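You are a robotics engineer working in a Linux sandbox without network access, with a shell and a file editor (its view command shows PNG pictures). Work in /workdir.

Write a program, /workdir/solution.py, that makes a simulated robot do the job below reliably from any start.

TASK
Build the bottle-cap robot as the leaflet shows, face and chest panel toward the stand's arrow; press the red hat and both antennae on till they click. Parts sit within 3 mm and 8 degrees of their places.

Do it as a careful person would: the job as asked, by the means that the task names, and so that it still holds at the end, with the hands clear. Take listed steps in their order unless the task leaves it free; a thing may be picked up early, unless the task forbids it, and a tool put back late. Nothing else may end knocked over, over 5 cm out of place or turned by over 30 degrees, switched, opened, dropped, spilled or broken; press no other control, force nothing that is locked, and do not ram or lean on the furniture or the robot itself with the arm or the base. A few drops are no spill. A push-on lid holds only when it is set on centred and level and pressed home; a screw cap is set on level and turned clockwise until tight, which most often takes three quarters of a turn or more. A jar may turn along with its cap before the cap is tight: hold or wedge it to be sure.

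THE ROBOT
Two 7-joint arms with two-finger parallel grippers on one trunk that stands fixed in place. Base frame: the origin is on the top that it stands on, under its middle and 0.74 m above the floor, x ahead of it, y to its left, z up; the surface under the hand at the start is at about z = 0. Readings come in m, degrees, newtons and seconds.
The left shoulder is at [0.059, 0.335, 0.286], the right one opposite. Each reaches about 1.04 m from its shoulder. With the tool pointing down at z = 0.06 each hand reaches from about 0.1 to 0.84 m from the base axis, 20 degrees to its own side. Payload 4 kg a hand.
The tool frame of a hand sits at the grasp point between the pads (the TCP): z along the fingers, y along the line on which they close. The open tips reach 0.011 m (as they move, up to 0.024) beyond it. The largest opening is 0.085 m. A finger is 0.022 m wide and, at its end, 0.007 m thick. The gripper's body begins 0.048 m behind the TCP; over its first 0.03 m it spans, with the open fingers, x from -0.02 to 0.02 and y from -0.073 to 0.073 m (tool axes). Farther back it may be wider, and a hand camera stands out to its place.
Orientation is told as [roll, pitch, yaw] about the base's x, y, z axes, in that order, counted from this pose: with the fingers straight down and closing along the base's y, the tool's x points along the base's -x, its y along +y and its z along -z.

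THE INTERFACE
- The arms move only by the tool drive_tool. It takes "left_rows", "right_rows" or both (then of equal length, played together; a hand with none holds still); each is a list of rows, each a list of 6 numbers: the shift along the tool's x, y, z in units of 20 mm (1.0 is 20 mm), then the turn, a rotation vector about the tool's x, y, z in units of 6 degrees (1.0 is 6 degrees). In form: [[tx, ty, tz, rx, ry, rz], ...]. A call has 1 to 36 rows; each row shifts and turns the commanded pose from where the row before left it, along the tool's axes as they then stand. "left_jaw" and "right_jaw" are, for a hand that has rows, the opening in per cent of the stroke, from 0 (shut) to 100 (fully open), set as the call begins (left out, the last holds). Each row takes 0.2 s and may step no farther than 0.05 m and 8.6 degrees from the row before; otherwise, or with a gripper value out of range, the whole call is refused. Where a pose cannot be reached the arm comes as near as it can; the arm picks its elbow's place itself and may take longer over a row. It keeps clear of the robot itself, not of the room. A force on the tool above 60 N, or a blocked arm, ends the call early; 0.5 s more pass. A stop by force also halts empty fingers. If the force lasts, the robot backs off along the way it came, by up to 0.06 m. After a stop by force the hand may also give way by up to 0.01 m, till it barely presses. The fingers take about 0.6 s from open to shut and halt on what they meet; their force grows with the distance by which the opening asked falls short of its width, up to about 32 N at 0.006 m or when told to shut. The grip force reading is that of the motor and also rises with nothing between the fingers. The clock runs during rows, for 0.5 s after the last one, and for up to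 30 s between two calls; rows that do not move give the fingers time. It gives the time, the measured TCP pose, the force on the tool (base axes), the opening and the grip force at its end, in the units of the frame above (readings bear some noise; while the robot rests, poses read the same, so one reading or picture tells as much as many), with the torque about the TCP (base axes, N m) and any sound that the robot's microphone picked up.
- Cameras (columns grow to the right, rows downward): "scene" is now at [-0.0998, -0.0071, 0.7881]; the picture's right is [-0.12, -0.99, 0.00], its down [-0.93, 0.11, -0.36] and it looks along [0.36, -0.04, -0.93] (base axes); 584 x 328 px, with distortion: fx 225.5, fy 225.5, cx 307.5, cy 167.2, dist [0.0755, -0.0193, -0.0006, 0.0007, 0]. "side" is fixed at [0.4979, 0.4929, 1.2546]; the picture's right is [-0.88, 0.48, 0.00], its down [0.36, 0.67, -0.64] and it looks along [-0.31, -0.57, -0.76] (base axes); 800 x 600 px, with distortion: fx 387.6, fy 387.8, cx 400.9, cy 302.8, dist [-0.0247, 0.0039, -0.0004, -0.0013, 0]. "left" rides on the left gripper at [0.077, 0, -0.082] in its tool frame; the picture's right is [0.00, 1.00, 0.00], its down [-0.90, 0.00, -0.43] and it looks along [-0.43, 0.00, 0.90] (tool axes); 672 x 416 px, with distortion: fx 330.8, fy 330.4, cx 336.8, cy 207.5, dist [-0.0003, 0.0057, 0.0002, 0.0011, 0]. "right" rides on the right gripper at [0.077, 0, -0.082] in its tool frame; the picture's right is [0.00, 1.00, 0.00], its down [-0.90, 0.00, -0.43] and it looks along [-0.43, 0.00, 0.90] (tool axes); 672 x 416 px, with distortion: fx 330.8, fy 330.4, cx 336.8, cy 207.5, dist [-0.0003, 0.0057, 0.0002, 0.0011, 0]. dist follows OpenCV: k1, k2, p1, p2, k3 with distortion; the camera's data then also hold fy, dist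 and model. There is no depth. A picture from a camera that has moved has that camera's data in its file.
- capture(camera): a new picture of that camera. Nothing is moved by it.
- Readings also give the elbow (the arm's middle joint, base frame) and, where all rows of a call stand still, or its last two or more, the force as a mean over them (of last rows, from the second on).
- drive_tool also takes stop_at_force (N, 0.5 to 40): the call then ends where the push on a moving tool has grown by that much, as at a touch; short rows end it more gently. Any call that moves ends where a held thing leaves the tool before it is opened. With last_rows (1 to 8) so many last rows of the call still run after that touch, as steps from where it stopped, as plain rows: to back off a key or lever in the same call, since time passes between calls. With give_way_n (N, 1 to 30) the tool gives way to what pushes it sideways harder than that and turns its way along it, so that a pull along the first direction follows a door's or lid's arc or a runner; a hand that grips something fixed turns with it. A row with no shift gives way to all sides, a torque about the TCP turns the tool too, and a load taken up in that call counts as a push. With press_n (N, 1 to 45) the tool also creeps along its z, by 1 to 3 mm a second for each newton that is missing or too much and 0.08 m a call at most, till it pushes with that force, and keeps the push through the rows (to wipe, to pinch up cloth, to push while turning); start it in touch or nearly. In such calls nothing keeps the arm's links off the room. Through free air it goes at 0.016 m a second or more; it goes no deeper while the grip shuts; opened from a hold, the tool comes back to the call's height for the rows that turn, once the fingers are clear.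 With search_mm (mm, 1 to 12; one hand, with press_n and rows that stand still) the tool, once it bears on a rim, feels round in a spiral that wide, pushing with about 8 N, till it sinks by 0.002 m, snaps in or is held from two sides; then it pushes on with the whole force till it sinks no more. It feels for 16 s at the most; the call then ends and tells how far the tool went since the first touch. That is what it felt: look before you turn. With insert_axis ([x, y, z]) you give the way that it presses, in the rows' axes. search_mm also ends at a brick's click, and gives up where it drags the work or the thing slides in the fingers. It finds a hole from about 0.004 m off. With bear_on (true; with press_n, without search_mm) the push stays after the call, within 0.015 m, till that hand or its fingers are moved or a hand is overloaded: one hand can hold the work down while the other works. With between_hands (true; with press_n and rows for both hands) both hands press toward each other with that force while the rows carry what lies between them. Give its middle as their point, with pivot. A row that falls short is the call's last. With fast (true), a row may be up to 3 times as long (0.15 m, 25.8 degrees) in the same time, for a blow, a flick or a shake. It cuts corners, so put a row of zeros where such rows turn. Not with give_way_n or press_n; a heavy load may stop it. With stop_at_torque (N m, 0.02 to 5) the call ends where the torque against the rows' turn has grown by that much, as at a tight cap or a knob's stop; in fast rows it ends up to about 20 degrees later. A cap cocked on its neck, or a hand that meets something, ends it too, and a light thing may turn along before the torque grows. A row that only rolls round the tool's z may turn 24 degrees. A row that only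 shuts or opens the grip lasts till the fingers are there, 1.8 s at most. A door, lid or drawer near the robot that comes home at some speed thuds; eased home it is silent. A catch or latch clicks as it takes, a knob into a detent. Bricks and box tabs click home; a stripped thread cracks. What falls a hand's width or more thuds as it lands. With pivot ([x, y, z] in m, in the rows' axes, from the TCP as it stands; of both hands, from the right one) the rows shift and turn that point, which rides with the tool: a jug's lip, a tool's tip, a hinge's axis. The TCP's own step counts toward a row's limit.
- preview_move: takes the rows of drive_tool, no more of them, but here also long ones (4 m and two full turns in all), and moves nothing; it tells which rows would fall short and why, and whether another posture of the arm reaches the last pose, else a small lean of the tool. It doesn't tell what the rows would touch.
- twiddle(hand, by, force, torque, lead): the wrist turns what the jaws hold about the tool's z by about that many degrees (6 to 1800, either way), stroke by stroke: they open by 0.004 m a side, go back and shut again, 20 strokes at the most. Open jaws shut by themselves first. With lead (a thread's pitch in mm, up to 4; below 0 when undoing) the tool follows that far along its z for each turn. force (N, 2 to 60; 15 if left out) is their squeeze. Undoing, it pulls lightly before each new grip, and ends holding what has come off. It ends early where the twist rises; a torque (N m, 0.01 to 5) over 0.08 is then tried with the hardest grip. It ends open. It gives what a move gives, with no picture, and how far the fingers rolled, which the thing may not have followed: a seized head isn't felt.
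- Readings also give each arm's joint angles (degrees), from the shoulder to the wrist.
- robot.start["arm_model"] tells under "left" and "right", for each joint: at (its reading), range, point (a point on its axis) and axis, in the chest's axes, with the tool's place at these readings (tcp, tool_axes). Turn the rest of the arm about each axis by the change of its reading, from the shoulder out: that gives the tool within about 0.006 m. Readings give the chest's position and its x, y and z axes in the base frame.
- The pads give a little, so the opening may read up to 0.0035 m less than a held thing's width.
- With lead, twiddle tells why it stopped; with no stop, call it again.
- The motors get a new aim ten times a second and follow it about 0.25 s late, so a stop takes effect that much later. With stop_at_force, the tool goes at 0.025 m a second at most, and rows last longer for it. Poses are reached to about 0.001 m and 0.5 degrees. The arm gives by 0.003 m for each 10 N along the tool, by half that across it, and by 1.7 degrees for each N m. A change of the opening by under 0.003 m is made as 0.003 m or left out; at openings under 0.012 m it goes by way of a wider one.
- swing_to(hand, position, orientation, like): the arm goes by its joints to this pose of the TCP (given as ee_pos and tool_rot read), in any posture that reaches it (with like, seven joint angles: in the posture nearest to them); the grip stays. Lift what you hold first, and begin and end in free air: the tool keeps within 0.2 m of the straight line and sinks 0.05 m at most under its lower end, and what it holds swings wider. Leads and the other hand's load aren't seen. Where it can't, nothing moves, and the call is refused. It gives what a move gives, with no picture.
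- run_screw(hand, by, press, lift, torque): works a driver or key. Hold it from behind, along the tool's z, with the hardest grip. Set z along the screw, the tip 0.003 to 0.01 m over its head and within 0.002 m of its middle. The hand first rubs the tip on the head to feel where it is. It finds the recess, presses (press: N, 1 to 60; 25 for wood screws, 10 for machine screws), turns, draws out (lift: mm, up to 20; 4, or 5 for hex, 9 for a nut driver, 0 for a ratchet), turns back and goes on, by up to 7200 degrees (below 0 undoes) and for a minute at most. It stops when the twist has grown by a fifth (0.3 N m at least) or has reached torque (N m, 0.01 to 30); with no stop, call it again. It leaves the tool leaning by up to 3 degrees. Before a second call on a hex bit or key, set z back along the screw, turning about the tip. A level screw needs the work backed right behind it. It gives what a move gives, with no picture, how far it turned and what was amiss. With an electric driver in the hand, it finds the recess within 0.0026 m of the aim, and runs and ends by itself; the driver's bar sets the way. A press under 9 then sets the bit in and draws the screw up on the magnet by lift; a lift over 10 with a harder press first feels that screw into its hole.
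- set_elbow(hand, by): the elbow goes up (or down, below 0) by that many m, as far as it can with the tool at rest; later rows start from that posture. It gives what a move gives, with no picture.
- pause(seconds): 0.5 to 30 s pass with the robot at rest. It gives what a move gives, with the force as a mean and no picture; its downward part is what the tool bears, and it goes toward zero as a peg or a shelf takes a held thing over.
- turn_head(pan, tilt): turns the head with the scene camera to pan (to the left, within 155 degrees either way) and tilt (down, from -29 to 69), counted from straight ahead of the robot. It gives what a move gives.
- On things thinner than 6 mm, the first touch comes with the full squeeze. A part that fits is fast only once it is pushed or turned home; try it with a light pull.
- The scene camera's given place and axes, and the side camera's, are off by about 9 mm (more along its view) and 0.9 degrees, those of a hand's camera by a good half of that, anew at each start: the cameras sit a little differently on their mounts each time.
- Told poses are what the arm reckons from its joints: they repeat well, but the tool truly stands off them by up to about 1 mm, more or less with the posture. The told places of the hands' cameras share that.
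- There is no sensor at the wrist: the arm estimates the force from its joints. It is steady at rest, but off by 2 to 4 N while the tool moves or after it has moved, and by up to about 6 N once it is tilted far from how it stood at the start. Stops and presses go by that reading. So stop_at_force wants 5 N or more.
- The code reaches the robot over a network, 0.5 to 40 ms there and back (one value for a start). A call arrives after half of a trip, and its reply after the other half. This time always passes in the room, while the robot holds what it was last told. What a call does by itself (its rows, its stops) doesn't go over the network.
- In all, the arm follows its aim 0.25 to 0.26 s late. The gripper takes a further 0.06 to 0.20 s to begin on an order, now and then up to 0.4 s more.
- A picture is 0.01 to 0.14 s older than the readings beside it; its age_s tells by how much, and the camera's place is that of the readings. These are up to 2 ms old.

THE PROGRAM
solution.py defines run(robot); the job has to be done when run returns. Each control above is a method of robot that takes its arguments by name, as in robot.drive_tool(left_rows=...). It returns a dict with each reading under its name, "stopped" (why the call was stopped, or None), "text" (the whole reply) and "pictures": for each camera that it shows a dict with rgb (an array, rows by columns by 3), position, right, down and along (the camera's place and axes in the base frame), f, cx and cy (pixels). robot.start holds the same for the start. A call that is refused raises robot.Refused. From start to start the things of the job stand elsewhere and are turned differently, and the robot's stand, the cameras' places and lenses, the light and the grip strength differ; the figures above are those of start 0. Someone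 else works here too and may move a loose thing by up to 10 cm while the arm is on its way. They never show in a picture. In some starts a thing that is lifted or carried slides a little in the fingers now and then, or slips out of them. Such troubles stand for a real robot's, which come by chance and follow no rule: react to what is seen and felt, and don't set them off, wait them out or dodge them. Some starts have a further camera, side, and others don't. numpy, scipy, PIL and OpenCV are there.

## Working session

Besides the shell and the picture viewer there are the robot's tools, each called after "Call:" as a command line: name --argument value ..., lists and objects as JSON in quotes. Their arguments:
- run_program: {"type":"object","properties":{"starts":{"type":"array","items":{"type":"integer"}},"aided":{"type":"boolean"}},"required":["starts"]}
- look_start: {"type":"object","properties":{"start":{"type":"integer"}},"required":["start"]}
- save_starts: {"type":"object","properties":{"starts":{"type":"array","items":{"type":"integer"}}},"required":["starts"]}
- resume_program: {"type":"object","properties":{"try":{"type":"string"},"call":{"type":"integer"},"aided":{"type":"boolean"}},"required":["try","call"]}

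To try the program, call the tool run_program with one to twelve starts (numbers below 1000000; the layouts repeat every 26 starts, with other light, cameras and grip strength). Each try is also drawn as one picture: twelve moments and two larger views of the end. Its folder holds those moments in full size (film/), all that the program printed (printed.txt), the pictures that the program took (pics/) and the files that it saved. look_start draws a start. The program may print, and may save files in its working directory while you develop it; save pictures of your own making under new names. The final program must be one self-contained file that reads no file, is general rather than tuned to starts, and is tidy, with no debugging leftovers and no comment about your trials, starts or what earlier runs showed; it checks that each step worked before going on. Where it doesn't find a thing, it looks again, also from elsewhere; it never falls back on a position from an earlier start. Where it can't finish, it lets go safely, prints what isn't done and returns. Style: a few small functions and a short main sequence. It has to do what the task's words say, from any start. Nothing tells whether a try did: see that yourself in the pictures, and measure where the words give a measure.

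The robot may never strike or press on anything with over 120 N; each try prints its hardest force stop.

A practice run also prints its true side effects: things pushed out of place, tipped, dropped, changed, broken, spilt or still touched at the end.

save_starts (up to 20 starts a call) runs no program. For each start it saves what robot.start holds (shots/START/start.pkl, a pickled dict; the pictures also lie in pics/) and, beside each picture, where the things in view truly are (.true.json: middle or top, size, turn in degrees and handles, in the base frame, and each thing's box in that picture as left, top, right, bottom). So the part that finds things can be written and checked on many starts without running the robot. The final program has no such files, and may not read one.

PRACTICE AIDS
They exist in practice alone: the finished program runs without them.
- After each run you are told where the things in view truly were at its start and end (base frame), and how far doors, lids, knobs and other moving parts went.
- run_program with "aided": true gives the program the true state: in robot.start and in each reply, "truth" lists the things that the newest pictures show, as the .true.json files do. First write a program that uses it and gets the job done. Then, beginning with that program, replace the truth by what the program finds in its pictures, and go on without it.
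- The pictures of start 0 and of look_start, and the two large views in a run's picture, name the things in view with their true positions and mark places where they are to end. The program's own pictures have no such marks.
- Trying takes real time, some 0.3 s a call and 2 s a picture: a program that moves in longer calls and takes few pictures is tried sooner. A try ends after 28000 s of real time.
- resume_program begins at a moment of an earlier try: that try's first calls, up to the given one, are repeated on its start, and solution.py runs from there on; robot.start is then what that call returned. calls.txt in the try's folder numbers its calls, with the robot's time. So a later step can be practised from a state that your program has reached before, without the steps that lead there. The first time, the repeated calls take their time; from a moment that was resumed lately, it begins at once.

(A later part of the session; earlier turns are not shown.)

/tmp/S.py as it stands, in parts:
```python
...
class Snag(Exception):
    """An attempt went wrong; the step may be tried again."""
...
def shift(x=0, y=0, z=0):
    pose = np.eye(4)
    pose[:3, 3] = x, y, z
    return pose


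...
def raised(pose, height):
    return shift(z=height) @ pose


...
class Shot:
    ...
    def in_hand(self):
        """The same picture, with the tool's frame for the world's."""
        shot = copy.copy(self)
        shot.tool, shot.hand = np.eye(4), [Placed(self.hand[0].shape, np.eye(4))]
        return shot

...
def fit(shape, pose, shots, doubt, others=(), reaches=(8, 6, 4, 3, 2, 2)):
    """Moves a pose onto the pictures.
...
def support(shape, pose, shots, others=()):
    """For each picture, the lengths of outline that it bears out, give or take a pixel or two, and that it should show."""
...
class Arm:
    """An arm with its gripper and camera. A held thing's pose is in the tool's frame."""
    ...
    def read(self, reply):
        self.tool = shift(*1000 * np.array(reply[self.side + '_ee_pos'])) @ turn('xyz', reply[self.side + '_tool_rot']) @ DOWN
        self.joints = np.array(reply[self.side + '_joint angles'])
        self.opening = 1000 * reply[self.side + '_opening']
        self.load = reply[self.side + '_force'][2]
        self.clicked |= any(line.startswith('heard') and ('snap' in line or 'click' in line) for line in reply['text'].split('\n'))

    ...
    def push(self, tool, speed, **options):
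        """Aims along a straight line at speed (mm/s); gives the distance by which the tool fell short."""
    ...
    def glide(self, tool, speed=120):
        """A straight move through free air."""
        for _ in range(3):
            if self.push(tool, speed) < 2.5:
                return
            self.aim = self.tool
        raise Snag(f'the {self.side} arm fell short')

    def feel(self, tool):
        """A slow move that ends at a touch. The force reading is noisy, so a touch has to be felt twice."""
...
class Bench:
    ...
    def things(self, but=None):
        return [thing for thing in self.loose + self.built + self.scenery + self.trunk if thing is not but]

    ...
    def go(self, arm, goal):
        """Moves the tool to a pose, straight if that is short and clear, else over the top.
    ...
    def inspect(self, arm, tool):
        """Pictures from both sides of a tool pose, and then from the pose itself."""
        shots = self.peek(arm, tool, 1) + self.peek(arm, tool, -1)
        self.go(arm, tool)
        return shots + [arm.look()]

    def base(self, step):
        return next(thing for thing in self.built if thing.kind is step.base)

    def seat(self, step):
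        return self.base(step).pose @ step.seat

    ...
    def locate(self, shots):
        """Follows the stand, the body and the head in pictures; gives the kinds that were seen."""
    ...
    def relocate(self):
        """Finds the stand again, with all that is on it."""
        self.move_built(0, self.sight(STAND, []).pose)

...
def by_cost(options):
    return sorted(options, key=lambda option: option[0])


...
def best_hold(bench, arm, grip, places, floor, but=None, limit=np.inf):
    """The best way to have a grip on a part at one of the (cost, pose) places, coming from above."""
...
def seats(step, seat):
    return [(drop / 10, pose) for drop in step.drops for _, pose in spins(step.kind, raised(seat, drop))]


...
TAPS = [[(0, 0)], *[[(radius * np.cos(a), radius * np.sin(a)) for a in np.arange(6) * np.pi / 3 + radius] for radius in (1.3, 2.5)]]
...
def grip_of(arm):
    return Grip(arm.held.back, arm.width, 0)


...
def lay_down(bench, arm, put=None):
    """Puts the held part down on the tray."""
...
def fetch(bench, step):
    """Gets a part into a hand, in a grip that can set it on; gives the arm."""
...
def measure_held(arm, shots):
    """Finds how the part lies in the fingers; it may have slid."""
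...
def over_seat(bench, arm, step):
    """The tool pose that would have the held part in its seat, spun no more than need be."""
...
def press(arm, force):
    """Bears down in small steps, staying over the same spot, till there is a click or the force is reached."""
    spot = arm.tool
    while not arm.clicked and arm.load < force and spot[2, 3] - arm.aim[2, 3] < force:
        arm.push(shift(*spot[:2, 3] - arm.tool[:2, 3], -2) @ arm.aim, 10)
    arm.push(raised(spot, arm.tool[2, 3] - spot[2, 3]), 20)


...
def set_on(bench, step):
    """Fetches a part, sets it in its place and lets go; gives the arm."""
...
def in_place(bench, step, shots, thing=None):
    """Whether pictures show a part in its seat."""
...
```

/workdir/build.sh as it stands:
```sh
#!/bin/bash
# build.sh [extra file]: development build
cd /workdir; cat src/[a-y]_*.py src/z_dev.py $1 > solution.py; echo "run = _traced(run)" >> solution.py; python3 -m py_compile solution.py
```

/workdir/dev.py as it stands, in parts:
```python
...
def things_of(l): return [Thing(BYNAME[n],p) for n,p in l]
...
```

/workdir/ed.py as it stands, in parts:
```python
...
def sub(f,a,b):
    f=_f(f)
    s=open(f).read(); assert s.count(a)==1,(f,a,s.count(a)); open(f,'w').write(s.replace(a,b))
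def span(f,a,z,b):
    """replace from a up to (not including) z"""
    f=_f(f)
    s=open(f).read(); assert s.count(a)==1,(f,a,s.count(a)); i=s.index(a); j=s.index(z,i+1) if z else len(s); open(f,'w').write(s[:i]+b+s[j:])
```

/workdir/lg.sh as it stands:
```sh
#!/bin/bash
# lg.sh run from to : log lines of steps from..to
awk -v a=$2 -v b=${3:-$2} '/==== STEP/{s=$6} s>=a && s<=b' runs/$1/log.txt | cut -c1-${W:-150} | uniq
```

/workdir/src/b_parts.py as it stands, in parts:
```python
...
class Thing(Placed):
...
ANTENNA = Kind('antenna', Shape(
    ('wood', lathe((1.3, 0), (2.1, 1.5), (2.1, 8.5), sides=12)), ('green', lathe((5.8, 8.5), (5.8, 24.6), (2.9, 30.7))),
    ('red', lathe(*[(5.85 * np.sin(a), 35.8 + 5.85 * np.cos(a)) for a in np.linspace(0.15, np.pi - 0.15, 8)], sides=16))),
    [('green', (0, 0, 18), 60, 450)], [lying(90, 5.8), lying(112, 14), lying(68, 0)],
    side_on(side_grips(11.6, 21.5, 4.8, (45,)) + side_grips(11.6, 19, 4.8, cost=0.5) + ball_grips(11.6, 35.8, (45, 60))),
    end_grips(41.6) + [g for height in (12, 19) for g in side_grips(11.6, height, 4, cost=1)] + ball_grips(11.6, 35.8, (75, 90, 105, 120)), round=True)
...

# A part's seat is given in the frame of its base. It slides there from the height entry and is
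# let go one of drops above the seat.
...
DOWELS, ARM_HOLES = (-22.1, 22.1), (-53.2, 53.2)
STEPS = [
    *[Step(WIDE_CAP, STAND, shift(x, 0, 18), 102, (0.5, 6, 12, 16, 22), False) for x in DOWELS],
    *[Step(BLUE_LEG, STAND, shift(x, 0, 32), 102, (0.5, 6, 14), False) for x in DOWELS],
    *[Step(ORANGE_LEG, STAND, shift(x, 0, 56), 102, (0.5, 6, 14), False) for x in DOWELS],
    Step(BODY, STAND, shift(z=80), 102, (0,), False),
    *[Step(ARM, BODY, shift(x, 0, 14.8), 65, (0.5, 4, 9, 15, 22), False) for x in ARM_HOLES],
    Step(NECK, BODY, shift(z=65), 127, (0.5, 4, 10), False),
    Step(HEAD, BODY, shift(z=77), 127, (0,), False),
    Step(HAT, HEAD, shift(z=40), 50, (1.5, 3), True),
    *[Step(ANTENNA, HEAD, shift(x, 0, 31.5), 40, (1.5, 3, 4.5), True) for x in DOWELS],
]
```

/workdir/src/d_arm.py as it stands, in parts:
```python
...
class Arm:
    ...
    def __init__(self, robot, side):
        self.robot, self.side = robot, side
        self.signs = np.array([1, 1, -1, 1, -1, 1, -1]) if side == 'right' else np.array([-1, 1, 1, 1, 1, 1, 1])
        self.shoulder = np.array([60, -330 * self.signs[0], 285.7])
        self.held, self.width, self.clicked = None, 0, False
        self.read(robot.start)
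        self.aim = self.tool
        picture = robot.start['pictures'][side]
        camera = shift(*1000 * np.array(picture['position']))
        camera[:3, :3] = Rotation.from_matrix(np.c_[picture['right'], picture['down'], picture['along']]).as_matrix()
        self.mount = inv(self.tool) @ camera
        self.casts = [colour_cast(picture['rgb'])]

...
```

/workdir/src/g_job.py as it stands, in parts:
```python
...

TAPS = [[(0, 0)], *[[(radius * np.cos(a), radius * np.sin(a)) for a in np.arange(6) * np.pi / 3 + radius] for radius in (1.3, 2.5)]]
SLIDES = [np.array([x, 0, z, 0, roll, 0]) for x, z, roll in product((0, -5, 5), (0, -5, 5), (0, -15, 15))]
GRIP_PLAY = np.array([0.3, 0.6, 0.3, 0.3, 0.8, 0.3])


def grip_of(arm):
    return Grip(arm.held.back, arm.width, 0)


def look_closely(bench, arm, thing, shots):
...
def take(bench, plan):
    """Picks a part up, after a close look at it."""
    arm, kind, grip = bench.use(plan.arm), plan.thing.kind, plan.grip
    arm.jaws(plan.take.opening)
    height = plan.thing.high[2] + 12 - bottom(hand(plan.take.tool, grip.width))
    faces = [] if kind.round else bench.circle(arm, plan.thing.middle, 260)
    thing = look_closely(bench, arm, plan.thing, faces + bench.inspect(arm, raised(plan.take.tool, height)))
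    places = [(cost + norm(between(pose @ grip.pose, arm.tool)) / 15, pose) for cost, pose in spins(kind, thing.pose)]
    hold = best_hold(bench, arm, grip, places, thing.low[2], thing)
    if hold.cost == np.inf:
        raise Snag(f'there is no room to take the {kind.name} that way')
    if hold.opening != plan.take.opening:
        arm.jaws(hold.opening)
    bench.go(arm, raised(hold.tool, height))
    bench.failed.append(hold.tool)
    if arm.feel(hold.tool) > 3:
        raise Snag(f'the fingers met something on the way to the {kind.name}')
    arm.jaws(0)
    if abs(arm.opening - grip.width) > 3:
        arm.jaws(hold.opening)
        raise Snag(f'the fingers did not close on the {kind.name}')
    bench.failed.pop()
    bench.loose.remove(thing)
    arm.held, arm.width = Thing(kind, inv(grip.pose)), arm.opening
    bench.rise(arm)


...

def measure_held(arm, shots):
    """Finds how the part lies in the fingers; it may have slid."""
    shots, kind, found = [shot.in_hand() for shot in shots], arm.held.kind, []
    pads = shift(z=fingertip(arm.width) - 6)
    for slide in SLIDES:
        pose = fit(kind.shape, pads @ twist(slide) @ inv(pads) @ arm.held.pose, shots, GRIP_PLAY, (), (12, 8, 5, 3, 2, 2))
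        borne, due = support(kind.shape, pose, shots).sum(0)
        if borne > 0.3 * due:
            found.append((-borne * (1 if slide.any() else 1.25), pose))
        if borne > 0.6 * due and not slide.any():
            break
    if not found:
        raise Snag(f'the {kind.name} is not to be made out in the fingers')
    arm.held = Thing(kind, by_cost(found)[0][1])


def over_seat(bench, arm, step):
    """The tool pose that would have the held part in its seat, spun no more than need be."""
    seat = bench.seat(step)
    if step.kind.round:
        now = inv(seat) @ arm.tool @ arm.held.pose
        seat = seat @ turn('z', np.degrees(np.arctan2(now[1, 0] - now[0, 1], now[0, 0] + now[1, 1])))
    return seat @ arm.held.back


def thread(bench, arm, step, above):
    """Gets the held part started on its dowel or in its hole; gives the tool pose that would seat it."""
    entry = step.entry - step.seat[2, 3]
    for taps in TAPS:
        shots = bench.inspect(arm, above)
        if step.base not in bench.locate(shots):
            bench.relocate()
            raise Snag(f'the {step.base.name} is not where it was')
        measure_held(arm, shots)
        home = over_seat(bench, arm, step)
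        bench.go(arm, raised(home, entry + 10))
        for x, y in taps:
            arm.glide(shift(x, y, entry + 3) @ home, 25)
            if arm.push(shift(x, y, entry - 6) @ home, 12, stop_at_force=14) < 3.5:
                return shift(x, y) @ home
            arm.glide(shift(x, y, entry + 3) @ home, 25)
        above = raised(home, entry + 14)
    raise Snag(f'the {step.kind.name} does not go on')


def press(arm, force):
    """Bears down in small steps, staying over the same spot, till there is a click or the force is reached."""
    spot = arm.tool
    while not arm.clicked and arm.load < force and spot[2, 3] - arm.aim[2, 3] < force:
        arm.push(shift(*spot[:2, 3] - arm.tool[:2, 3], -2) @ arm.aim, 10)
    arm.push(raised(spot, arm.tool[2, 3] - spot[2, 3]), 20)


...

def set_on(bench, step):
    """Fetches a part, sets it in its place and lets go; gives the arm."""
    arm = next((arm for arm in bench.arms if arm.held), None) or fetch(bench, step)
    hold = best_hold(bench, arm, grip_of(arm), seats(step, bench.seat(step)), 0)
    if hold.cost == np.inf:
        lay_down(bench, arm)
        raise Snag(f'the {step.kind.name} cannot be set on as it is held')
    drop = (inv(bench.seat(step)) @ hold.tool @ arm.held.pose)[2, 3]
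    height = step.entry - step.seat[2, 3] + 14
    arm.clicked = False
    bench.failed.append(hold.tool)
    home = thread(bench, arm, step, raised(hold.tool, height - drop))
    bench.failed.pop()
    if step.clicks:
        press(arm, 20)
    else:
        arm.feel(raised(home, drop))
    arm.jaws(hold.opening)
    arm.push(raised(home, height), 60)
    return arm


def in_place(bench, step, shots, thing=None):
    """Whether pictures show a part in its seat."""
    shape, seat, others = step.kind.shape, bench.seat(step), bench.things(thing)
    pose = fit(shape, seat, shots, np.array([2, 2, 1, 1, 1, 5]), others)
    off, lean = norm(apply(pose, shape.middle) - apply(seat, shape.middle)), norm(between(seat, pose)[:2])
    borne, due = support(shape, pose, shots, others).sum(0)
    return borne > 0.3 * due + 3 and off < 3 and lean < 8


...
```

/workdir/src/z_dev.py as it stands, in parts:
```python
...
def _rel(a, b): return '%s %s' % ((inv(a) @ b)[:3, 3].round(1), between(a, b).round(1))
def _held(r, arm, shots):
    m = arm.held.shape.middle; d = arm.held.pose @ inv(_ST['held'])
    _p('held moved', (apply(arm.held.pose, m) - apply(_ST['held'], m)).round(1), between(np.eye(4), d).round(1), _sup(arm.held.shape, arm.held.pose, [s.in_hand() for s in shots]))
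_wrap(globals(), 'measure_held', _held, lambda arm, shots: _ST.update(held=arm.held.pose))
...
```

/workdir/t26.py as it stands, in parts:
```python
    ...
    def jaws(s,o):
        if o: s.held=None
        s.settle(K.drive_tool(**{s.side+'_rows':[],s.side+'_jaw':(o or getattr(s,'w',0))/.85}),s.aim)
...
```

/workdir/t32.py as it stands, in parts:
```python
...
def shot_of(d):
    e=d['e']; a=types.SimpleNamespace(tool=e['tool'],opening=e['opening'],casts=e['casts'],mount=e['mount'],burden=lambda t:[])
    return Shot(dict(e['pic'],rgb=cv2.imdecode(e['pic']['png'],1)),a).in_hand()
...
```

```bash
cd /workdir && cat ed.py && python3 - <<'EOF'
from ed import *
sub('g_job', '''SLIDES = [np.array([x, 0, z, 0, roll, 0]) for x, z, roll in product((0, -5, 5), (0, -5, 5), (0, -15, 15))]
GRIP_PLAY = np.array([0.3, 0.6, 0.3, 0.3, 0.8, 0.3])
''', '')
span('g_job', 'def measure_held', 'def over_seat', '''def measure_held(arm, shot):
    """Finds how the part lies in the fingers, where it may have slid down or swung; tells whether it was seen."""
    shot, kind, found = shot.in_hand(), arm.held.kind, []
    play = np.diag((0.3, 1.8, 0.3, 6, 2, 6) if kind is ANTENNA else (0.3, 0.6, 0.3, 0.3, 0.8, 0.3))
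    for slide, tool in [(0, arm.tool), *product((2, 5, 8, 12), (arm.tool, arm.pick))]:
        down = -tool[2, :3] * (1, 0, 1)
        ways = np.vstack([play, [*down * min(slide, 2), 0, 0, 0]])
        pose = fit(kind.shape, shift(*down * slide) @ arm.held.pose, [shot], ways, (), (12, 8, 5, 3, 2, 2))
        borne, due = support(kind.shape, pose, [shot])[0]
        if borne > 0.35 * due:
            found.append((-borne * (1 if slide else 1.2), pose))
        if borne > 0.65 * due and not slide:
            break
    if found:
        arm.held = Thing(kind, by_cost(found)[0][1])
    return bool(found)


''')
span('g_job', 'def thread', 'def press(', '''def slide_on(arm, step, home, drop):
    """Lowers the held part over its dowel or into its hole; where it doesn't go on, it is lifted again."""
    arm.glide(raised(home, step.entry + 3), 25)
    if arm.push(raised(home, step.entry - 6), 12, stop_at_force=14) < 3.5:
        if step.clicks:
            press(arm, 20)
        else:
            arm.feel(raised(home, drop))
        if arm.clicked or arm.tool[2, 3] - home[2, 3] < max(step.entry / 2, step.entry - 12):
            return True
    arm.glide(raised(home, step.entry + 3), 25)
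    return False


def thread(bench, arm, step, home, drop):
    """Aims the held part by sight and feels round for the way on; tells whether it went on."""
    for taps in TAPS:
        shots = bench.inspect(arm, raised(home, step.entry + 14))
        if step.base not in bench.locate(shots):
            bench.relocate()
            raise Snag(f'the {step.base.name} is not where it was')
        if not measure_held(arm, shots[-1]):
            break
        home = over_seat(bench, arm, step)
        bench.go(arm, raised(home, step.entry + 10))
        arm.clicked = False
        if any(slide_on(arm, step, shift(x, y) @ home, drop) for x, y in taps):
            return True
    return False


''')
span('g_job', 'def set_on', 'def in_place', '''def set_on(bench, step):
    """Fetches a part, sets it in its place and lets go; gives the arm."""
    arm = next((arm for arm in bench.arms if arm.held), None) or fetch(bench, step)
    hold = best_hold(bench, arm, grip_of(arm), seats(step, bench.seat(step)), 0)
    if hold.cost < np.inf:
        drop = (inv(bench.seat(step)) @ hold.tool @ arm.held.pose)[2, 3]
        bench.failed.append(hold.tool)
        if thread(bench, arm, step, raised(hold.tool, -drop), drop):
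            bench.failed.pop()
            arm.jaws(hold.opening)
            arm.push(raised(arm.aim, hold.tool[2, 3] - drop + step.entry + 14 - arm.aim[2, 3]), 60)
            return arm
    lay_down(bench, arm)
    raise Snag(f'the {step.kind.name} does not go on as it is held')


''')
sub('g_job', "arm.held, arm.width = Thing(kind, inv(grip.pose)), arm.opening", "arm.held, arm.width, arm.pick = Thing(kind, inv(grip.pose)), arm.opening, arm.tool")
sub('g_job', "def in_place(bench, step, shots, thing=None):", "def in_place(bench, step, shots):")
sub('g_job', "bench.seat(step), bench.things(thing)\n    pose = fit(shape, seat", "bench.seat(step), bench.things()\n    pose = fit(shape, seat")
sub('d_arm', "self.held, self.width, self.clicked = None, 0, False", "self.held, self.width, self.pick, self.clicked = None, 0, None, False")
span('b_parts', "# A part's seat is given", "STEPS = [", '''# A part's seat is given in the frame of its base. It slides down to there from the height entry above it
# and is let go at one of the heights drops.
Step = namedtuple('Step', 'kind base seat entry drops clicks')
DOWELS, ARM_HOLES = (-22.1, 22.1), (-53.2, 53.2)
''')
s=open('src/b_parts.py').read()
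for a,b in (("0, 18), 102,","0, 18), 84,"),("0, 32), 102,","0, 32), 70,"),("0, 56), 102,","0, 56), 46,"),("z=80), 102,","z=80), 22,"),("14.8), 65,","14.8), 50.2,"),("z=65), 127,","z=65), 62,"),("z=77), 127,","z=77), 50,"),("z=40), 50,","z=40), 10,"),("31.5), 40,","31.5), 8.5,")):
    assert s.count(a)==1,a; s=s.replace(a,b)
open('src/b_parts.py','w').write(s)
sub('z_dev', "def _held(r, arm, shots):", "def _held(r, arm, shot):\n    shots = [shot]")
EOF
grep -n "entry" src/*.py t26.py; grep -n "measure_held\|thread\|press" t26.py; grep -h -B4 "pressed" runs/015_start{9,10,13}/log.txt | cut -c1-120 | head -70
```

```text
def _f(f): return f if '/' in f else '/workdir/src/'+f+('' if f.endswith('.py') else '.py')
def sub(f,a,b):
    f=_f(f)
    s=open(f).read(); assert s.count(a)==1,(f,a,s.count(a)); open(f,'w').write(s.replace(a,b))
def span(f,a,z,b):
    """replace from a up to (not including) z"""
    f=_f(f)
    s=open(f).read(); assert s.count(a)==1,(f,a,s.count(a)); i=s.index(a); j=s.index(z,i+1) if z else len(s); open(f,'w').write(s[:i]+b+s[j:])
src/b_parts.py:161:# A part's seat is given in the frame of its base. It slides down to there from the height entry above it
src/b_parts.py:163:Step = namedtuple('Step', 'kind base seat entry drops clicks')
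src/g_job.py:126:    arm.glide(raised(home, step.entry + 3), 25)
src/g_job.py:127:    if arm.push(raised(home, step.entry - 6), 12, stop_at_force=14) < 3.5:
src/g_job.py:132:        if arm.clicked or arm.tool[2, 3] - home[2, 3] < max(step.entry / 2, step.entry - 12):
src/g_job.py:134:    arm.glide(raised(home, step.entry + 3), 25)
src/g_job.py:141:        shots = bench.inspect(arm, raised(home, step.entry + 14))
src/g_job.py:148:        bench.go(arm, raised(home, step.entry + 10))
src/g_job.py:189:            arm.push(raised(arm.aim, hold.tool[2, 3] - drop + step.entry + 14 - arm.aim[2, 3]), 60)
18:    S.Arm.look=lambda s:None; S.Bench.locate=lambda s,sh:[STAND,BODY,HEAD]; S.measure_held=lambda *a:None; S.in_place=lambda *a:True
20:    S.press=lambda arm,f:setattr(arm,'clicked',f>30)
[551 774s #124]   push short 4.8 [0.1 0.6 4.8] z 233.8 load 15.7 open 17.0
[552 774s #124]   push short 6.7 [0.3 0.6 6.7] z 233.7 load 17.6 open 17.0
[553 775s #124]     drive_tool ['heard: snap'] None
[553 775s #124]   push short 7.8 [0.2 0.5 7.8] z 232.8 load 20.9 open 17.0
[554 776s #124] pressed True [ 289.9 -168.2  232.8]
--
[593 825s #132]   push short 0.6 [-0.4  0.3  0.4] z 228.5 load 3.1 open 11.5
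[594 826s #132]   push short 2.1 [-0.7  0.1  2. ] z 228.1 load 7.1 open 11.5
[595 827s #132]     drive_tool ['heard: snap'] None
[595 827s #132]   push short 3.0 [-0.6  0.4  3. ] z 227.1 load 10.1 open 11.5
[596 828s #132] pressed True [ 254.2 -162.3  227.5]
--
[662 921s #146]   push short 0.3 [ 0.3 -0.1 -0.1] z 222.6 load 0.8 open 11.5
[663 922s #146]   push short 1.5 [0.5 0.  1.4] z 222.1 load 3.8 open 11.5
[664 923s #146]     drive_tool ['heard: snap'] None
[664 923s #146]   push short 2.4 [0.5 0.3 2.3] z 221.0 load 5.9 open 11.5
[665 924s #146] pressed True [ 328.4 -171.9  221.2]
--
[519 773s #118]   push short 4.5 [0.4 0.4 4.5] z 227.4 load 10.7 open 19.1
[520 774s #118]   push short 6.3 [0.5 0.2 6.3] z 227.2 load 15.2 open 19.1
[521 775s #118]     drive_tool ['heard: snap'] None
[521 775s #118]   push short 7.3 [0.4 0.2 7.3] z 226.2 load 18.2 open 19.1
[522 776s #118] pressed True [ 257.7 -213.1  226.3]
--
[579 873s #129]   push short 0.4 [0.3 0.2 0.1] z 236.1 load 2.5 open 11.6
[580 873s #129]   push short 0.9 [-0.4  0.2  0.8] z 234.8 load 4.8 open 11.6
[581 874s #129]     drive_tool ['heard: snap'] None
[581 874s #129]   push short 1.7 [-0.6  0.1  1.6] z 233.6 load 5.9 open 11.6
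[582 875s #129] pressed True [ 223.3 -201.5  233.8]
--
[641 964s #140]   push short 0.7 [ 0.1 -0.1  0.7] z 219.9 load 4.2 open 11.6
[642 965s #140]   push short 2.2 [0.2 0.2 2.2] z 219.4 load 7.7 open 11.6
[643 966s #140]     drive_tool ['heard: snap'] None
[643 966s #140]   push short 2.8 [ 0.2 -0.1  2.8] z 218.0 load 10.7 open 11.6
[644 967s #140] pressed True [ 298.3 -197.9  218.4]
--
[605 927s #133]   push short 2.7 [1.  0.2 2.5] z 232.4 load 8.1 open 17.0
[606 928s #133]   push short 4.4 [1.8 0.2 4. ] z 231.9 load 13.0 open 17.0
[607 929s #133]   push short 6.4 [2.5 0.  5.9] z 231.8 load 17.5 open 17.0
[608 930s #133]   push short 8.4 [ 3.1 -0.4  7.8] z 231.7 load 22.0 open 17.0
[609 931s #133] pressed False [219.5  43.5 232.1]
--
[627 956s #135]   push short 10.7 [ 1.3  2.  10.4] z 239.9 load 20.8 open 0.0
[628 957s #135]   push short 12.5 [ 1.4  2.5 12.2] z 239.7 load 22.8 open 0.0
[629 958s #135]     drive_tool ['heard: snap'] None
[629 958s #135]   push short 13.4 [ 1.5  2.1 13.2] z 238.7 load 24.5 open 0.0
[630 959s #135] pressed True [213.   45.9 239.1]
--
[691 1055s #146]   push short 5.5 [ 0.4 -0.2  5.5] z 232.6 load 11.8 open 11.1
[692 1056s #146]   push short 7.3 [0.5 0.3 7.3] z 232.4 load 16.1 open 11.1
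[693 1057s #146]   push short 9.1 [0.6 0.5 9.1] z 232.2 load 19.0 open 11.1
[694 1058s #146]   push short 11.0 [ 0.7  0.6 11. ] z 232.1 load 23.2 open 11.1
[695 1059s #146] pressed False [210.6  45.3 232.6]
--
[760 1189s #160]   push short 5.0 [-1.3  1.2  4.7] z 229.9 load 9.6 open 11.5
[761 1190s #160]   push short 7.1 [-1.9  1.6  6.7] z 229.9 load 12.2 open 11.5
[762 1191s #160]   push short 9.1 [-2.5  1.9  8.6] z 229.8 load 17.0 open 11.5
[763 1192s #160]   push short 10.9 [-2.6  1.9 10.4] z 229.6 load 21.2 open 11.5
[764 1193s #160] pressed False [210.8  46.3 230.1]
--
[779 1218s #162]   push short 2.0 [ 0.3 -0.3  2. ] z 253.6 load 7.1 open 0.0
[780 1219s #162]   push short 3.5 [-0.2 -0.8  3.4] z 253.0 load 9.2 open 0.0
[781 1220s #162]     drive_tool ['heard: snap'] None
[781 1220s #162]   push short 5.1 [-0.8 -1.6  4.8] z 252.4 load 14.2 open 0.0
[782 1220s #162] pressed True [191.2  51.6 253. ]
--
[845 1320s #173]   push short 2.4 [ 0.7 -0.2  2.3] z 219.4 load 3.9 open 11.5
[846 1321s #173]   push short 3.9 [0.6 0.  3.8] z 218.9 load 8.2 open 11.5
[847 1322s #173]     drive_tool ['heard: snap'] None
[847 1322s #173]   push short 4.8 [1.2 0.1 4.6] z 217.7 load 11.2 open 11.5
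```

```bash
cd /workdir && python3 - <<'EOF'
from ed import *
sub('g_job', "raised(arm.aim, hold.tool[2, 3] - drop + step.entry + 14 - arm.aim[2, 3])", "raised(arm.aim, step.entry + 14 - drop)")
import re,glob
for f in sorted(glob.glob('runs/01[2-5]*/log.txt')):
    L=open(f).read().split('\n'); step=None; out=[]
    for i,l in enumerate(L):
        m=re.search(r'==== STEP (\d+)',l)
        if m: step=int(m.group(1))
        if step and step>=12 and 'held moved' in l:
            tap=None
            for k in L[i+1:]:
                m=re.search(r'push short (\S+) \[(.*)\] z (\S+)',k)
                if m and tap is None and float(m.group(1))<3.5: tap=float(m.group(3))-float(m.group(2).split()[2]); sh=float(m.group(1))
                m=re.search(r'pressed (\w+) \[(.*)\]',k)
                if m:
                    e=10 if step==12 else 8.5
                    out.append('%d %s tap %.1f end %.1f'%(step,m.group(1)[0],sh,float(m.group(2).split()[2])-(tap-e+6))); break
                if 'held moved' in k or 'SNAG' in k: out.append('%d -'%step); break
    print(f[5:17],out)
EOF
sed -n 1,40p t26.py
```

```text
012_start1/l ['12 T tap 0.5 end 0.6', '13 T tap 0.4 end 0.3', '14 F tap 0.6 end 0.6']
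012_start2/l ['12 F tap 0.6 end 1.8', '13 T tap 0.4 end 0.5', '14 T tap 0.9 end 1.1']
012_start3/l ['12 T tap 0.4 end 1.7']
012_start5/l ['12 T tap 0.5 end 2.1']
012_start6/l ['12 F tap 0.4 end 3.0']
012_start7/l []
013_start6/l []
014_start6/l ['13 T tap 0.5 end -0.5', '14 F tap 0.2 end 0.9']
015_start10/ ['12 T tap 0.8 end 1.4', '13 T tap 0.4 end 0.3', '14 T tap 0.4 end -0.3']
015_start11/ []
015_start13/ ['12 -', '12 F tap 1.2 end 4.2', '13 -', '13 F tap 3.3 end 4.0', '13 F tap 0.7 end 1.4', '14 T tap 0.5 end -0.5']
015_start14/ ['12 F tap 0.1 end 2.9', '13 F tap 0.5 end 1.0', '14 T tap 0.3 end -0.4']
015_start15/ ['12 F tap 1.2 end 3.0', '13 T tap 0.7 end 0.0', '14 -', '14 -', '14 T tap 0.3 end 0.0']
015_start16/ ['12 T tap 0.6 end 1.2', '13 T tap 0.5 end 0.2', '14 T tap 0.4 end -0.4']
015_start7/l ['12 T tap 0.5 end 1.2', '13 T tap 0.4 end 0.7', '14 T tap 0.7 end -0.2']
015_start9/l ['12 T tap 0.4 end 1.8', '13 T tap 0.5 end -0.1', '14 T tap 0.3 end 1.0']
"""whole job, kinematics only: t26.py layout[:seed] ..."""
from sim import *
import multiprocessing as mp, traceback, warnings; warnings.simplefilter('ignore')
def job(spec):
    i,seed=(list(map(int,spec.split(':')))+[0])[:2]; rng=np.random.default_rng(seed); out=[]
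    K=Kin(i); b=Bench(K); th=true_things(i); tr=[t for t in th if t.kind is BODY]
    if not tr or not [t for t in th if t.kind is STAND]: return spec+' no tray'
    b.built=[t for t in th if t.kind is STAND]; b.loose=[t for t in th if t.kind is not STAND]; b.ceiling=14
    b.scenery=around_tray(tr[0].pose@shift(61.5,-49,-tr[0].pose[2,3]))
    b.wall=side_wall(max([450]+[t.middle[1]+190 for t in b.loose]))
    def drop(kind):
        for _ in range(500):
            rest=kind.rests[0]; t=Thing(kind,b.scenery[0].pose@shift(rng.uniform(-145,145),rng.uniform(-100,100),4.2)@turn('z',rng.uniform(0,360))@shift(*-apply(rest,kind.shape.middle)[:2])@rest)
            if clearance([t],b.things())>0 and abs(apply(inv(b.scenery[0].pose),t.middle)[:2]/(149,104)).max()<1: b.loose.append(t); return
    if seed: b.loose=[t for t in b.loose if t.kind not in (ANTENNA,HAT) and not (t.kind is ARM and t.pose[2,2]<.9)]
    for k in (ARM,HAT,ANTENNA):
        for _ in range(b.missing(k)): drop(k)
    S.Arm.look=lambda s:None; S.Bench.locate=lambda s,sh:[STAND,BODY,HEAD]; S.measure_held=lambda *a:None; S.in_place=lambda *a:True
    S.look_closely=lambda b,a,t,s:t; S.face_first=lambda t,*a:t
    S.press=lambda arm,f:setattr(arm,'clicked',f>30)
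    def jaws(s,o):
        if o: s.held=None
        s.settle(K.drive_tool(**{s.side+'_rows':[],s.side+'_jaw':(o or getattr(s,'w',0))/.85}),s.aim)
    S.Arm.jaws=jaws
    if not hasattr(S,'take0'): S.take0,S.drag0,S.lay0=S.take,S.drag,S.lay_down
    def take(b,plan): plan.arm.w=plan.grip.width; S.take0(b,plan); plan.arm.w=0
    S.take=take
    S.drag=lambda b,*t:(out.append('%d drag'%len(b.built)),S.drag0(b,*t)); S.lay_down=lambda b,*t:(out.append('%d lay'%len(b.built)),S.lay0(b,*t))
    def init(e,*a): out.append('%d SNAG %s'%(len(b.built),a[0])); Exception.__init__(e,*a)
    S.Snag.__init__=init
    t0=time.time(); go=Bench.go
    def go2(s,arm,goal):
        try: go(s,arm,goal)
        except S.Snag:
            pickle.dump(dict(i=i,loose=[(t.kind.name,t.pose) for t in b.loose],built=[(t.kind.name,t.pose) for t in b.built],tray=b.scenery[0].pose,wall=b.wall.pose,r=K.r,side=arm.side,goal=goal,held=arm.held and [(arm.held.kind.name,arm.held.pose)]),open('/tmp/lost_go%s.pkl'%spec,'wb')); raise
    Bench.go=go2
    try:
        for step in STEPS:
            if any(t.kind is step.kind for t in b.loose) and not b.missing(step.kind): S.do(b,step)
            else: b.built.append(Thing(step.kind,b.seat(step)))
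```

```bash
cd /workdir && ./lg.sh 015_start13 12 13 | grep -v '^       ' | cut -c1-140 | head -90
```

```text
[552 862s #124] ==== STEP 12 hat
[552 862s #124] TAKE hat left cost 5.3 [  89.7 -255.9    7.5] yaw -4.7 tilt 0.1 tilt 25/25 w 20.5 open 34.5
[565 882s #127] review [124, 125, 126] hat missing [] tray [ 283.8 -264.2    0.6] yaw -90.0
[567 885s #127]   push short 0.6 [ 0.5 -0.  -0.3] z 29.4 load 2.1 open 34.8
[569 892s #127] taken, opening 17.8
[579 904s #130] locate [127, 128, 129] ['stand', 'body', 'head']
[579 904s #130] held moved [1.  0.2 0.9] [-0.  -0.1  0. ] 0.67/37 0.61/34 0.60/34
[582 907s #130]     drive_tool [] stopped in row 4 (left hand): the force on the tool changed by as much as was asked; the commanded pose no
[582 907s #130]   push short 7.7 [-0.2 -1.3  7.6] z 239.0 load 0.8 open 17.0
[592 914s #133] locate [130, 131, 132] ['stand', 'body', 'head']
[592 914s #133] held moved [-0.1  0.   0.6] [-0.   0.9  0. ] 0.67/34 0.69/34 0.68/34
[595 918s #133]     drive_tool [] stopped in row 4 (left hand): the force on the tool changed by as much as was asked; the commanded pose no
[595 918s #133]   push short 7.2 [0.6 0.1 7.2] z 239.1 load 3.1 open 17.0
[598 921s #133]     drive_tool [] stopped in row 4 (left hand): the force on the tool changed by as much as was asked; the commanded pose no
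[598 921s #133]   push short 7.3 [-0.4 -0.   7.3] z 239.2 load 2.8 open 17.0
[601 924s #133]     drive_tool [] stopped in row 4 (left hand): the force on the tool changed by as much as was asked; the commanded pose no
[601 924s #133]   push short 7.2 [-0.  -0.1  7.2] z 239.1 load 2.7 open 17.0
[604 926s #133]   push short 1.2 [0.7 0.6 0.7] z 232.6 load 5.2 open 17.0
[605 927s #133]   push short 2.7 [1.  0.2 2.5] z 232.4 load 8.1 open 17.0
[606 928s #133]   push short 4.4 [1.8 0.2 4. ] z 231.9 load 13.0 open 17.0
[607 929s #133]   push short 6.4 [2.5 0.  5.9] z 231.8 load 17.5 open 17.0
[608 930s #133]   push short 8.4 [ 3.1 -0.4  7.8] z 231.7 load 22.0 open 17.0
[609 931s #133] pressed False [219.5  43.5 232.1]
[616 936s #135] locate [133, 134] ['stand', 'head']
[616 936s #135] in place True [133, 134] [0.2 0.4 2.3] [-0.1  0.  -1. ] 0.98/60 0.98/61
[622 952s #135]     drive_tool [] stopped in row 8 (right hand): the force on the tool changed by as much as was asked; the commanded pose n
[622 952s #135]   push short 3.0 [0.3 0.7 2.9] z 240.4 load 0.9 open 0.0
[623 952s #135]   push short 2.8 [0.3 0.5 2.8] z 240.3 load 5.4 open 0.0
[624 953s #135]   push short 4.8 [0.5 0.8 4.7] z 240.2 load 9.3 open 0.0
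[625 954s #135]   push short 6.7 [0.6 1.  6.6] z 240.1 load 13.2 open 0.0
[626 955s #135]   push short 8.7 [0.9 1.5 8.5] z 240.0 load 16.9 open 0.0
[627 956s #135]   push short 10.7 [ 1.3  2.  10.4] z 239.9 load 20.8 open 0.0
[628 957s #135]   push short 12.5 [ 1.4  2.5 12.2] z 239.7 load 22.8 open 0.0
[629 958s #135]     drive_tool ['heard: snap'] None
[629 958s #135]   push short 13.4 [ 1.5  2.1 13.2] z 238.7 load 24.5 open 0.0
[630 959s #135] pressed True [213.   45.9 239.1]
[637 965s #137] locate [135, 136] ['stand', 'head']
[637 965s #137] in place True [135, 136] [0.5 0.6 1.3] [-0.1 -0.2  0. ] 0.99/49 0.98/47
[637 965s #137] ==== STEP 13 antenna
[637 965s #137] TAKE antenna right cost 9.2 [ 222.3 -351.1   10.9] yaw -36.6 tilt 89.3 tilt 29/60 w 11.6 open 25.6
[648 1008s #140] review [137, 138, 139] antenna missing [] tray [ 285.  -265.6    0. ] yaw -90.3
[650 1011s #140]   push short 0.8 [ 0.2 -0.7 -0. ] z 32.4 load 0.1 open 25.2
[652 1013s #140] taken, opening 11.5
[666 1033s #143] locate [140, 141, 142] ['stand', 'head']
[666 1033s #143] held moved [0.1 0.1 0. ] [ 0.  -0.1  0. ] 0.66/25 0.64/25 0.63/25
[669 1036s #143]   push short 4.6 [0.1 0.6 4.6] z 236.1 load 8.4 open 11.1
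[683 1047s #146] locate [143, 144, 145] ['stand', 'head']
[683 1047s #146] held moved [0.3 0.2 0.2] [-0.  -0.4  0. ] 0.68/22 0.69/22 0.62/22
[686 1051s #146]   push short 4.0 [0.1 0.  4. ] z 235.1 load 9.6 open 11.1
[689 1054s #146]   push short 3.3 [-0.2  0.3  3.3] z 234.4 load 6.5 open 11.1
[690 1054s #146]   push short 3.7 [0.5 0.6 3.6] z 232.7 load 8.1 open 11.1
[691 1055s #146]   push short 5.5 [ 0.4 -0.2  5.5] z 232.6 load 11.8 open 11.1
[692 1056s #146]   push short 7.3 [0.5 0.3 7.3] z 232.4 load 16.1 open 11.1
[693 1057s #146]   push short 9.1 [0.6 0.5 9.1] z 232.2 load 19.0 open 11.1
[694 1058s #146]   push short 11.0 [ 0.7  0.6 11. ] z 232.1 load 23.2 open 11.1
[695 1059s #146] pressed False [210.6  45.3 232.6]
[696 1060s #146]     drive_tool ['heard: thud'] None
[702 1065s #148] locate [146, 147] ['stand', 'body', 'head']
[702 1065s #148] in place False [146, 147] [-2.9 -0.5  0.4] [ 0.  -0.2 -0.1] 0.20/52 0.05/52
[706 1075s #149] locate [146, 147, 148] ['stand', 'body', 'head']
[706 1075s #149] in place False [146, 147, 148] [-2.2 -0.1  0.3] [-0.2 -0.1  0.1] 0.14/52 0.06/50 0.03/45
[709 1081s #150] locate [146, 147, 148, 149] ['stand', 'body', 'head']
[709 1081s #150] in place False [146, 147, 148, 149] [ 0.4  0.  -0.3] [ 0.1  0.1 -0.1] 0.05/40 0.05/44 0.04/36 0.18/36
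[712 1092s #151] locate [146, 147, 148, 149, 150] ['stand', 'body', 'head']
[712 1092s #151] in place False [146, 147, 148, 149, 150] [2.  0.1 2. ] [-0.3  0.1  0. ] 0.09/53 0.04/48 0.04/46 0.15/43 0.21/47
[723 1113s #154] review [151, 152, 153] None missing [] tray [ 284.  -266.9   -1.7] yaw -90.1
[723 1113s #154] TAKE antenna right cost 10.3 [ 277.6 -250.2    7.7] yaw 102.6 tilt 90.1 tilt 30/60 w 11.6 open 25.6
[736 1161s #157] review [154, 155, 156] antenna missing [] tray [ 283.8 -263.7    0.3] yaw -90.1
[738 1163s #157]   push short 0.6 [ 0.1 -0.4 -0.5] z 31.9 load 0.7 open 25.9
[740 1166s #157] taken, opening 11.5
[754 1183s #160] locate [157, 158, 159] ['stand', 'head']
[754 1183s #160] held moved [-0.3 -0.1 -0.3] [ 0.1 -0.3  0.1] 0.79/24 0.70/24 0.78/24
[757 1186s #160]   push short 0.7 [ 0.6 -0.4 -0.1] z 231.1 load -1.5 open 11.5
[758 1187s #160]   push short 1.4 [0.4 0.  1.4] z 230.6 load 1.8 open 11.5
[759 1188s #160]   push short 3.0 [-0.5  0.8  2.9] z 230.1 load 4.8 open 11.5
[760 1189s #160]   push short 5.0 [-1.3  1.2  4.7] z 229.9 load 9.6 open 11.5
[761 1190s #160]   push short 7.1 [-1.9  1.6  6.7] z 229.9 load 12.2 open 11.5
[762 1191s #160]   push short 9.1 [-2.5  1.9  8.6] z 229.8 load 17.0 open 11.5
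[763 1192s #160]   push short 10.9 [-2.6  1.9 10.4] z 229.6 load 21.2 open 11.5
[764 1193s #160] pressed False [210.8  46.3 230.1]
[771 1198s #162] locate [160, 161] ['stand', 'head']
[771 1198s #162] in place True [160, 161] [0.4 0.3 1.8] [-0.3 -0.5  0.2] 0.48/52 0.88/51
[778 1217s #162]   push short 0.5 [0.2 0.1 0.4] z 254.0 load 5.3 open 0.0
[779 1218s #162]   push short 2.0 [ 0.3 -0.3  2. ] z 253.6 load 7.1 open 0.0
[780 1219s #162]   push short 3.5 [-0.2 -0.8  3.4] z 253.0 load 9.2 open 0.0
[781 1220s #162]     drive_tool ['heard: snap'] None
[781 1220s #162]   push short 5.1 [-0.8 -1.6  4.8] z 252.4 load 14.2 open 0.0
[782 1220s #162] pressed True [191.2  51.6 253. ]
[789 1226s #164] locate [162, 163] ['stand', 'head']
[789 1226s #164] in place True [162, 163] [0.1 0.  0.2] [-0.2  0.2 -0.7] 0.82/47 0.60/43
```

```bash
cd /workdir && python3 - <<'EOF'
from ed import *
span('g_job', 'TAPS = [[', '\n\n\ndef grip_of', "TAPS = [(0, 0), *[(radius * np.cos(a), radius * np.sin(a)) for radius in (1.3, 2.5) for a in np.arange(6) * np.pi / 3 + radius]]")
span('g_job', 'def slide_on', 'def press(', '''def slide_on(arm, step, home, drop):
    """Lowers the held part over its dowel or into its hole; where it doesn't go on, it is lifted again."""
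    mouth = raised(home, step.entry)
    arm.glide(raised(mouth, 3), 25)
    arm.push(raised(mouth, -6), 12, stop_at_force=14)
    if mouth[2, 3] - arm.tool[2, 3] > 3.7:
        arm.clicked = False
        if step.clicks:
            press(arm, 20)
        else:
            arm.feel(raised(home, drop))
        if arm.clicked or mouth[2, 3] - arm.tool[2, 3] > (5 if step.clicks else 12):
            return True
    arm.glide(raised(mouth, 14), 25)
    return False


def thread(bench, arm, step, home, drop):
    """Aims the held part by sight and feels round for the way on; tells whether it went on."""
    for x, y in TAPS:
        shots = bench.inspect(arm, raised(home, step.entry + 14))
        if step.base not in bench.locate(shots):
            bench.relocate()
            raise Snag(f'the {step.base.name} is not where it was')
        if not measure_held(arm, shots[-1]):
            break
        home = over_seat(bench, arm, step)
        bench.go(arm, raised(home, step.entry + 10))
        if slide_on(arm, step, shift(x, y) @ home, drop):
            return True
    return False


''')
sub('./t26.py', "S.measure_held=lambda *a:None", "S.measure_held=lambda *a:True")
sub('./t26.py', "S.Arm.look=lambda s:None;", "S.Arm.look=lambda s:0;")
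open('t33.py','w').write('''from t32 import *
for d in D:
    t=things_of(d['e']['held'])[0]; sh=shot_of(d); sh.in_hand=lambda sh=sh:sh
    a=types.SimpleNamespace(held=t,tool=d['e']['tool'],pick=d['pick']); ok=measure_held(a,sh); e=err(d,t.pose,a.held.pose); b,u=support(t.shape,a.held.pose,[sh])[0]
    if not ok or e[0]>1.5 or abs(e[1])>2 or e[2]>3: print(d['run'],d['n'],t.kind.name,ok,e,'%.2f'%(b/u))
''')
EOF
./build.sh; export OMP_NUM_THREADS=1; time python3 t33.py; python3 t26.py 0 8 12
```

```text
011_start1 71 body True [ 4.21 -2.88  3.23] 0.60
011_start4 79 arm True [1.57 0.83 0.85] 0.50
012_start2 74 body True [  2.77 -12.69   0.23] 0.65
012_start2 133 antenna True [1.63 0.14 3.71] 0.67
012_start3 82 arm True [1.53 0.84 0.84] 0.47
012_start6 23 wide cap True [1.66 1.91 2.3 ] 0.69
012_start6 109 head True [ 0.27 -3.82  0.35] 0.67
015_start10 82 arm True [1.72 1.04 0.93] 0.49
015_start13 129 hat True [ 0.28 -2.2   0.39] 0.75
015_start13 142 antenna True [3.41 0.14 5.91] 0.83
015_start13 145 antenna True [1.92 0.11 3.57] 0.58
015_start13 159 antenna True [1.5  0.01 2.5 ] 0.73
015_start14 74 body True [0.3  2.67 0.27] 0.65
015_start15 74 body True [1.17 2.09 0.53] 0.58
015_start15 133 antenna True [2.11 0.13 3.82] 0.60
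015_start15 155 antenna True [2.96 0.61 4.7 ] 0.93
015_start15 158 antenna True [0.95 0.06 3.5 ] 0.94
015_start7 74 body True [2.05 0.38 3.13] 0.61
015_start7 131 antenna True [ 2.12 -0.71  3.38] 0.82
015_start7 142 antenna True [ 1.57 -0.23  2.18] 0.94
0 t=736 cpu=24 14 lay
8 t=725 cpu=11 9 lay
12 t=469 cpu=7 9 lay
real	0m19.124s
user	0m17.491s
sys	0m1.815s
```

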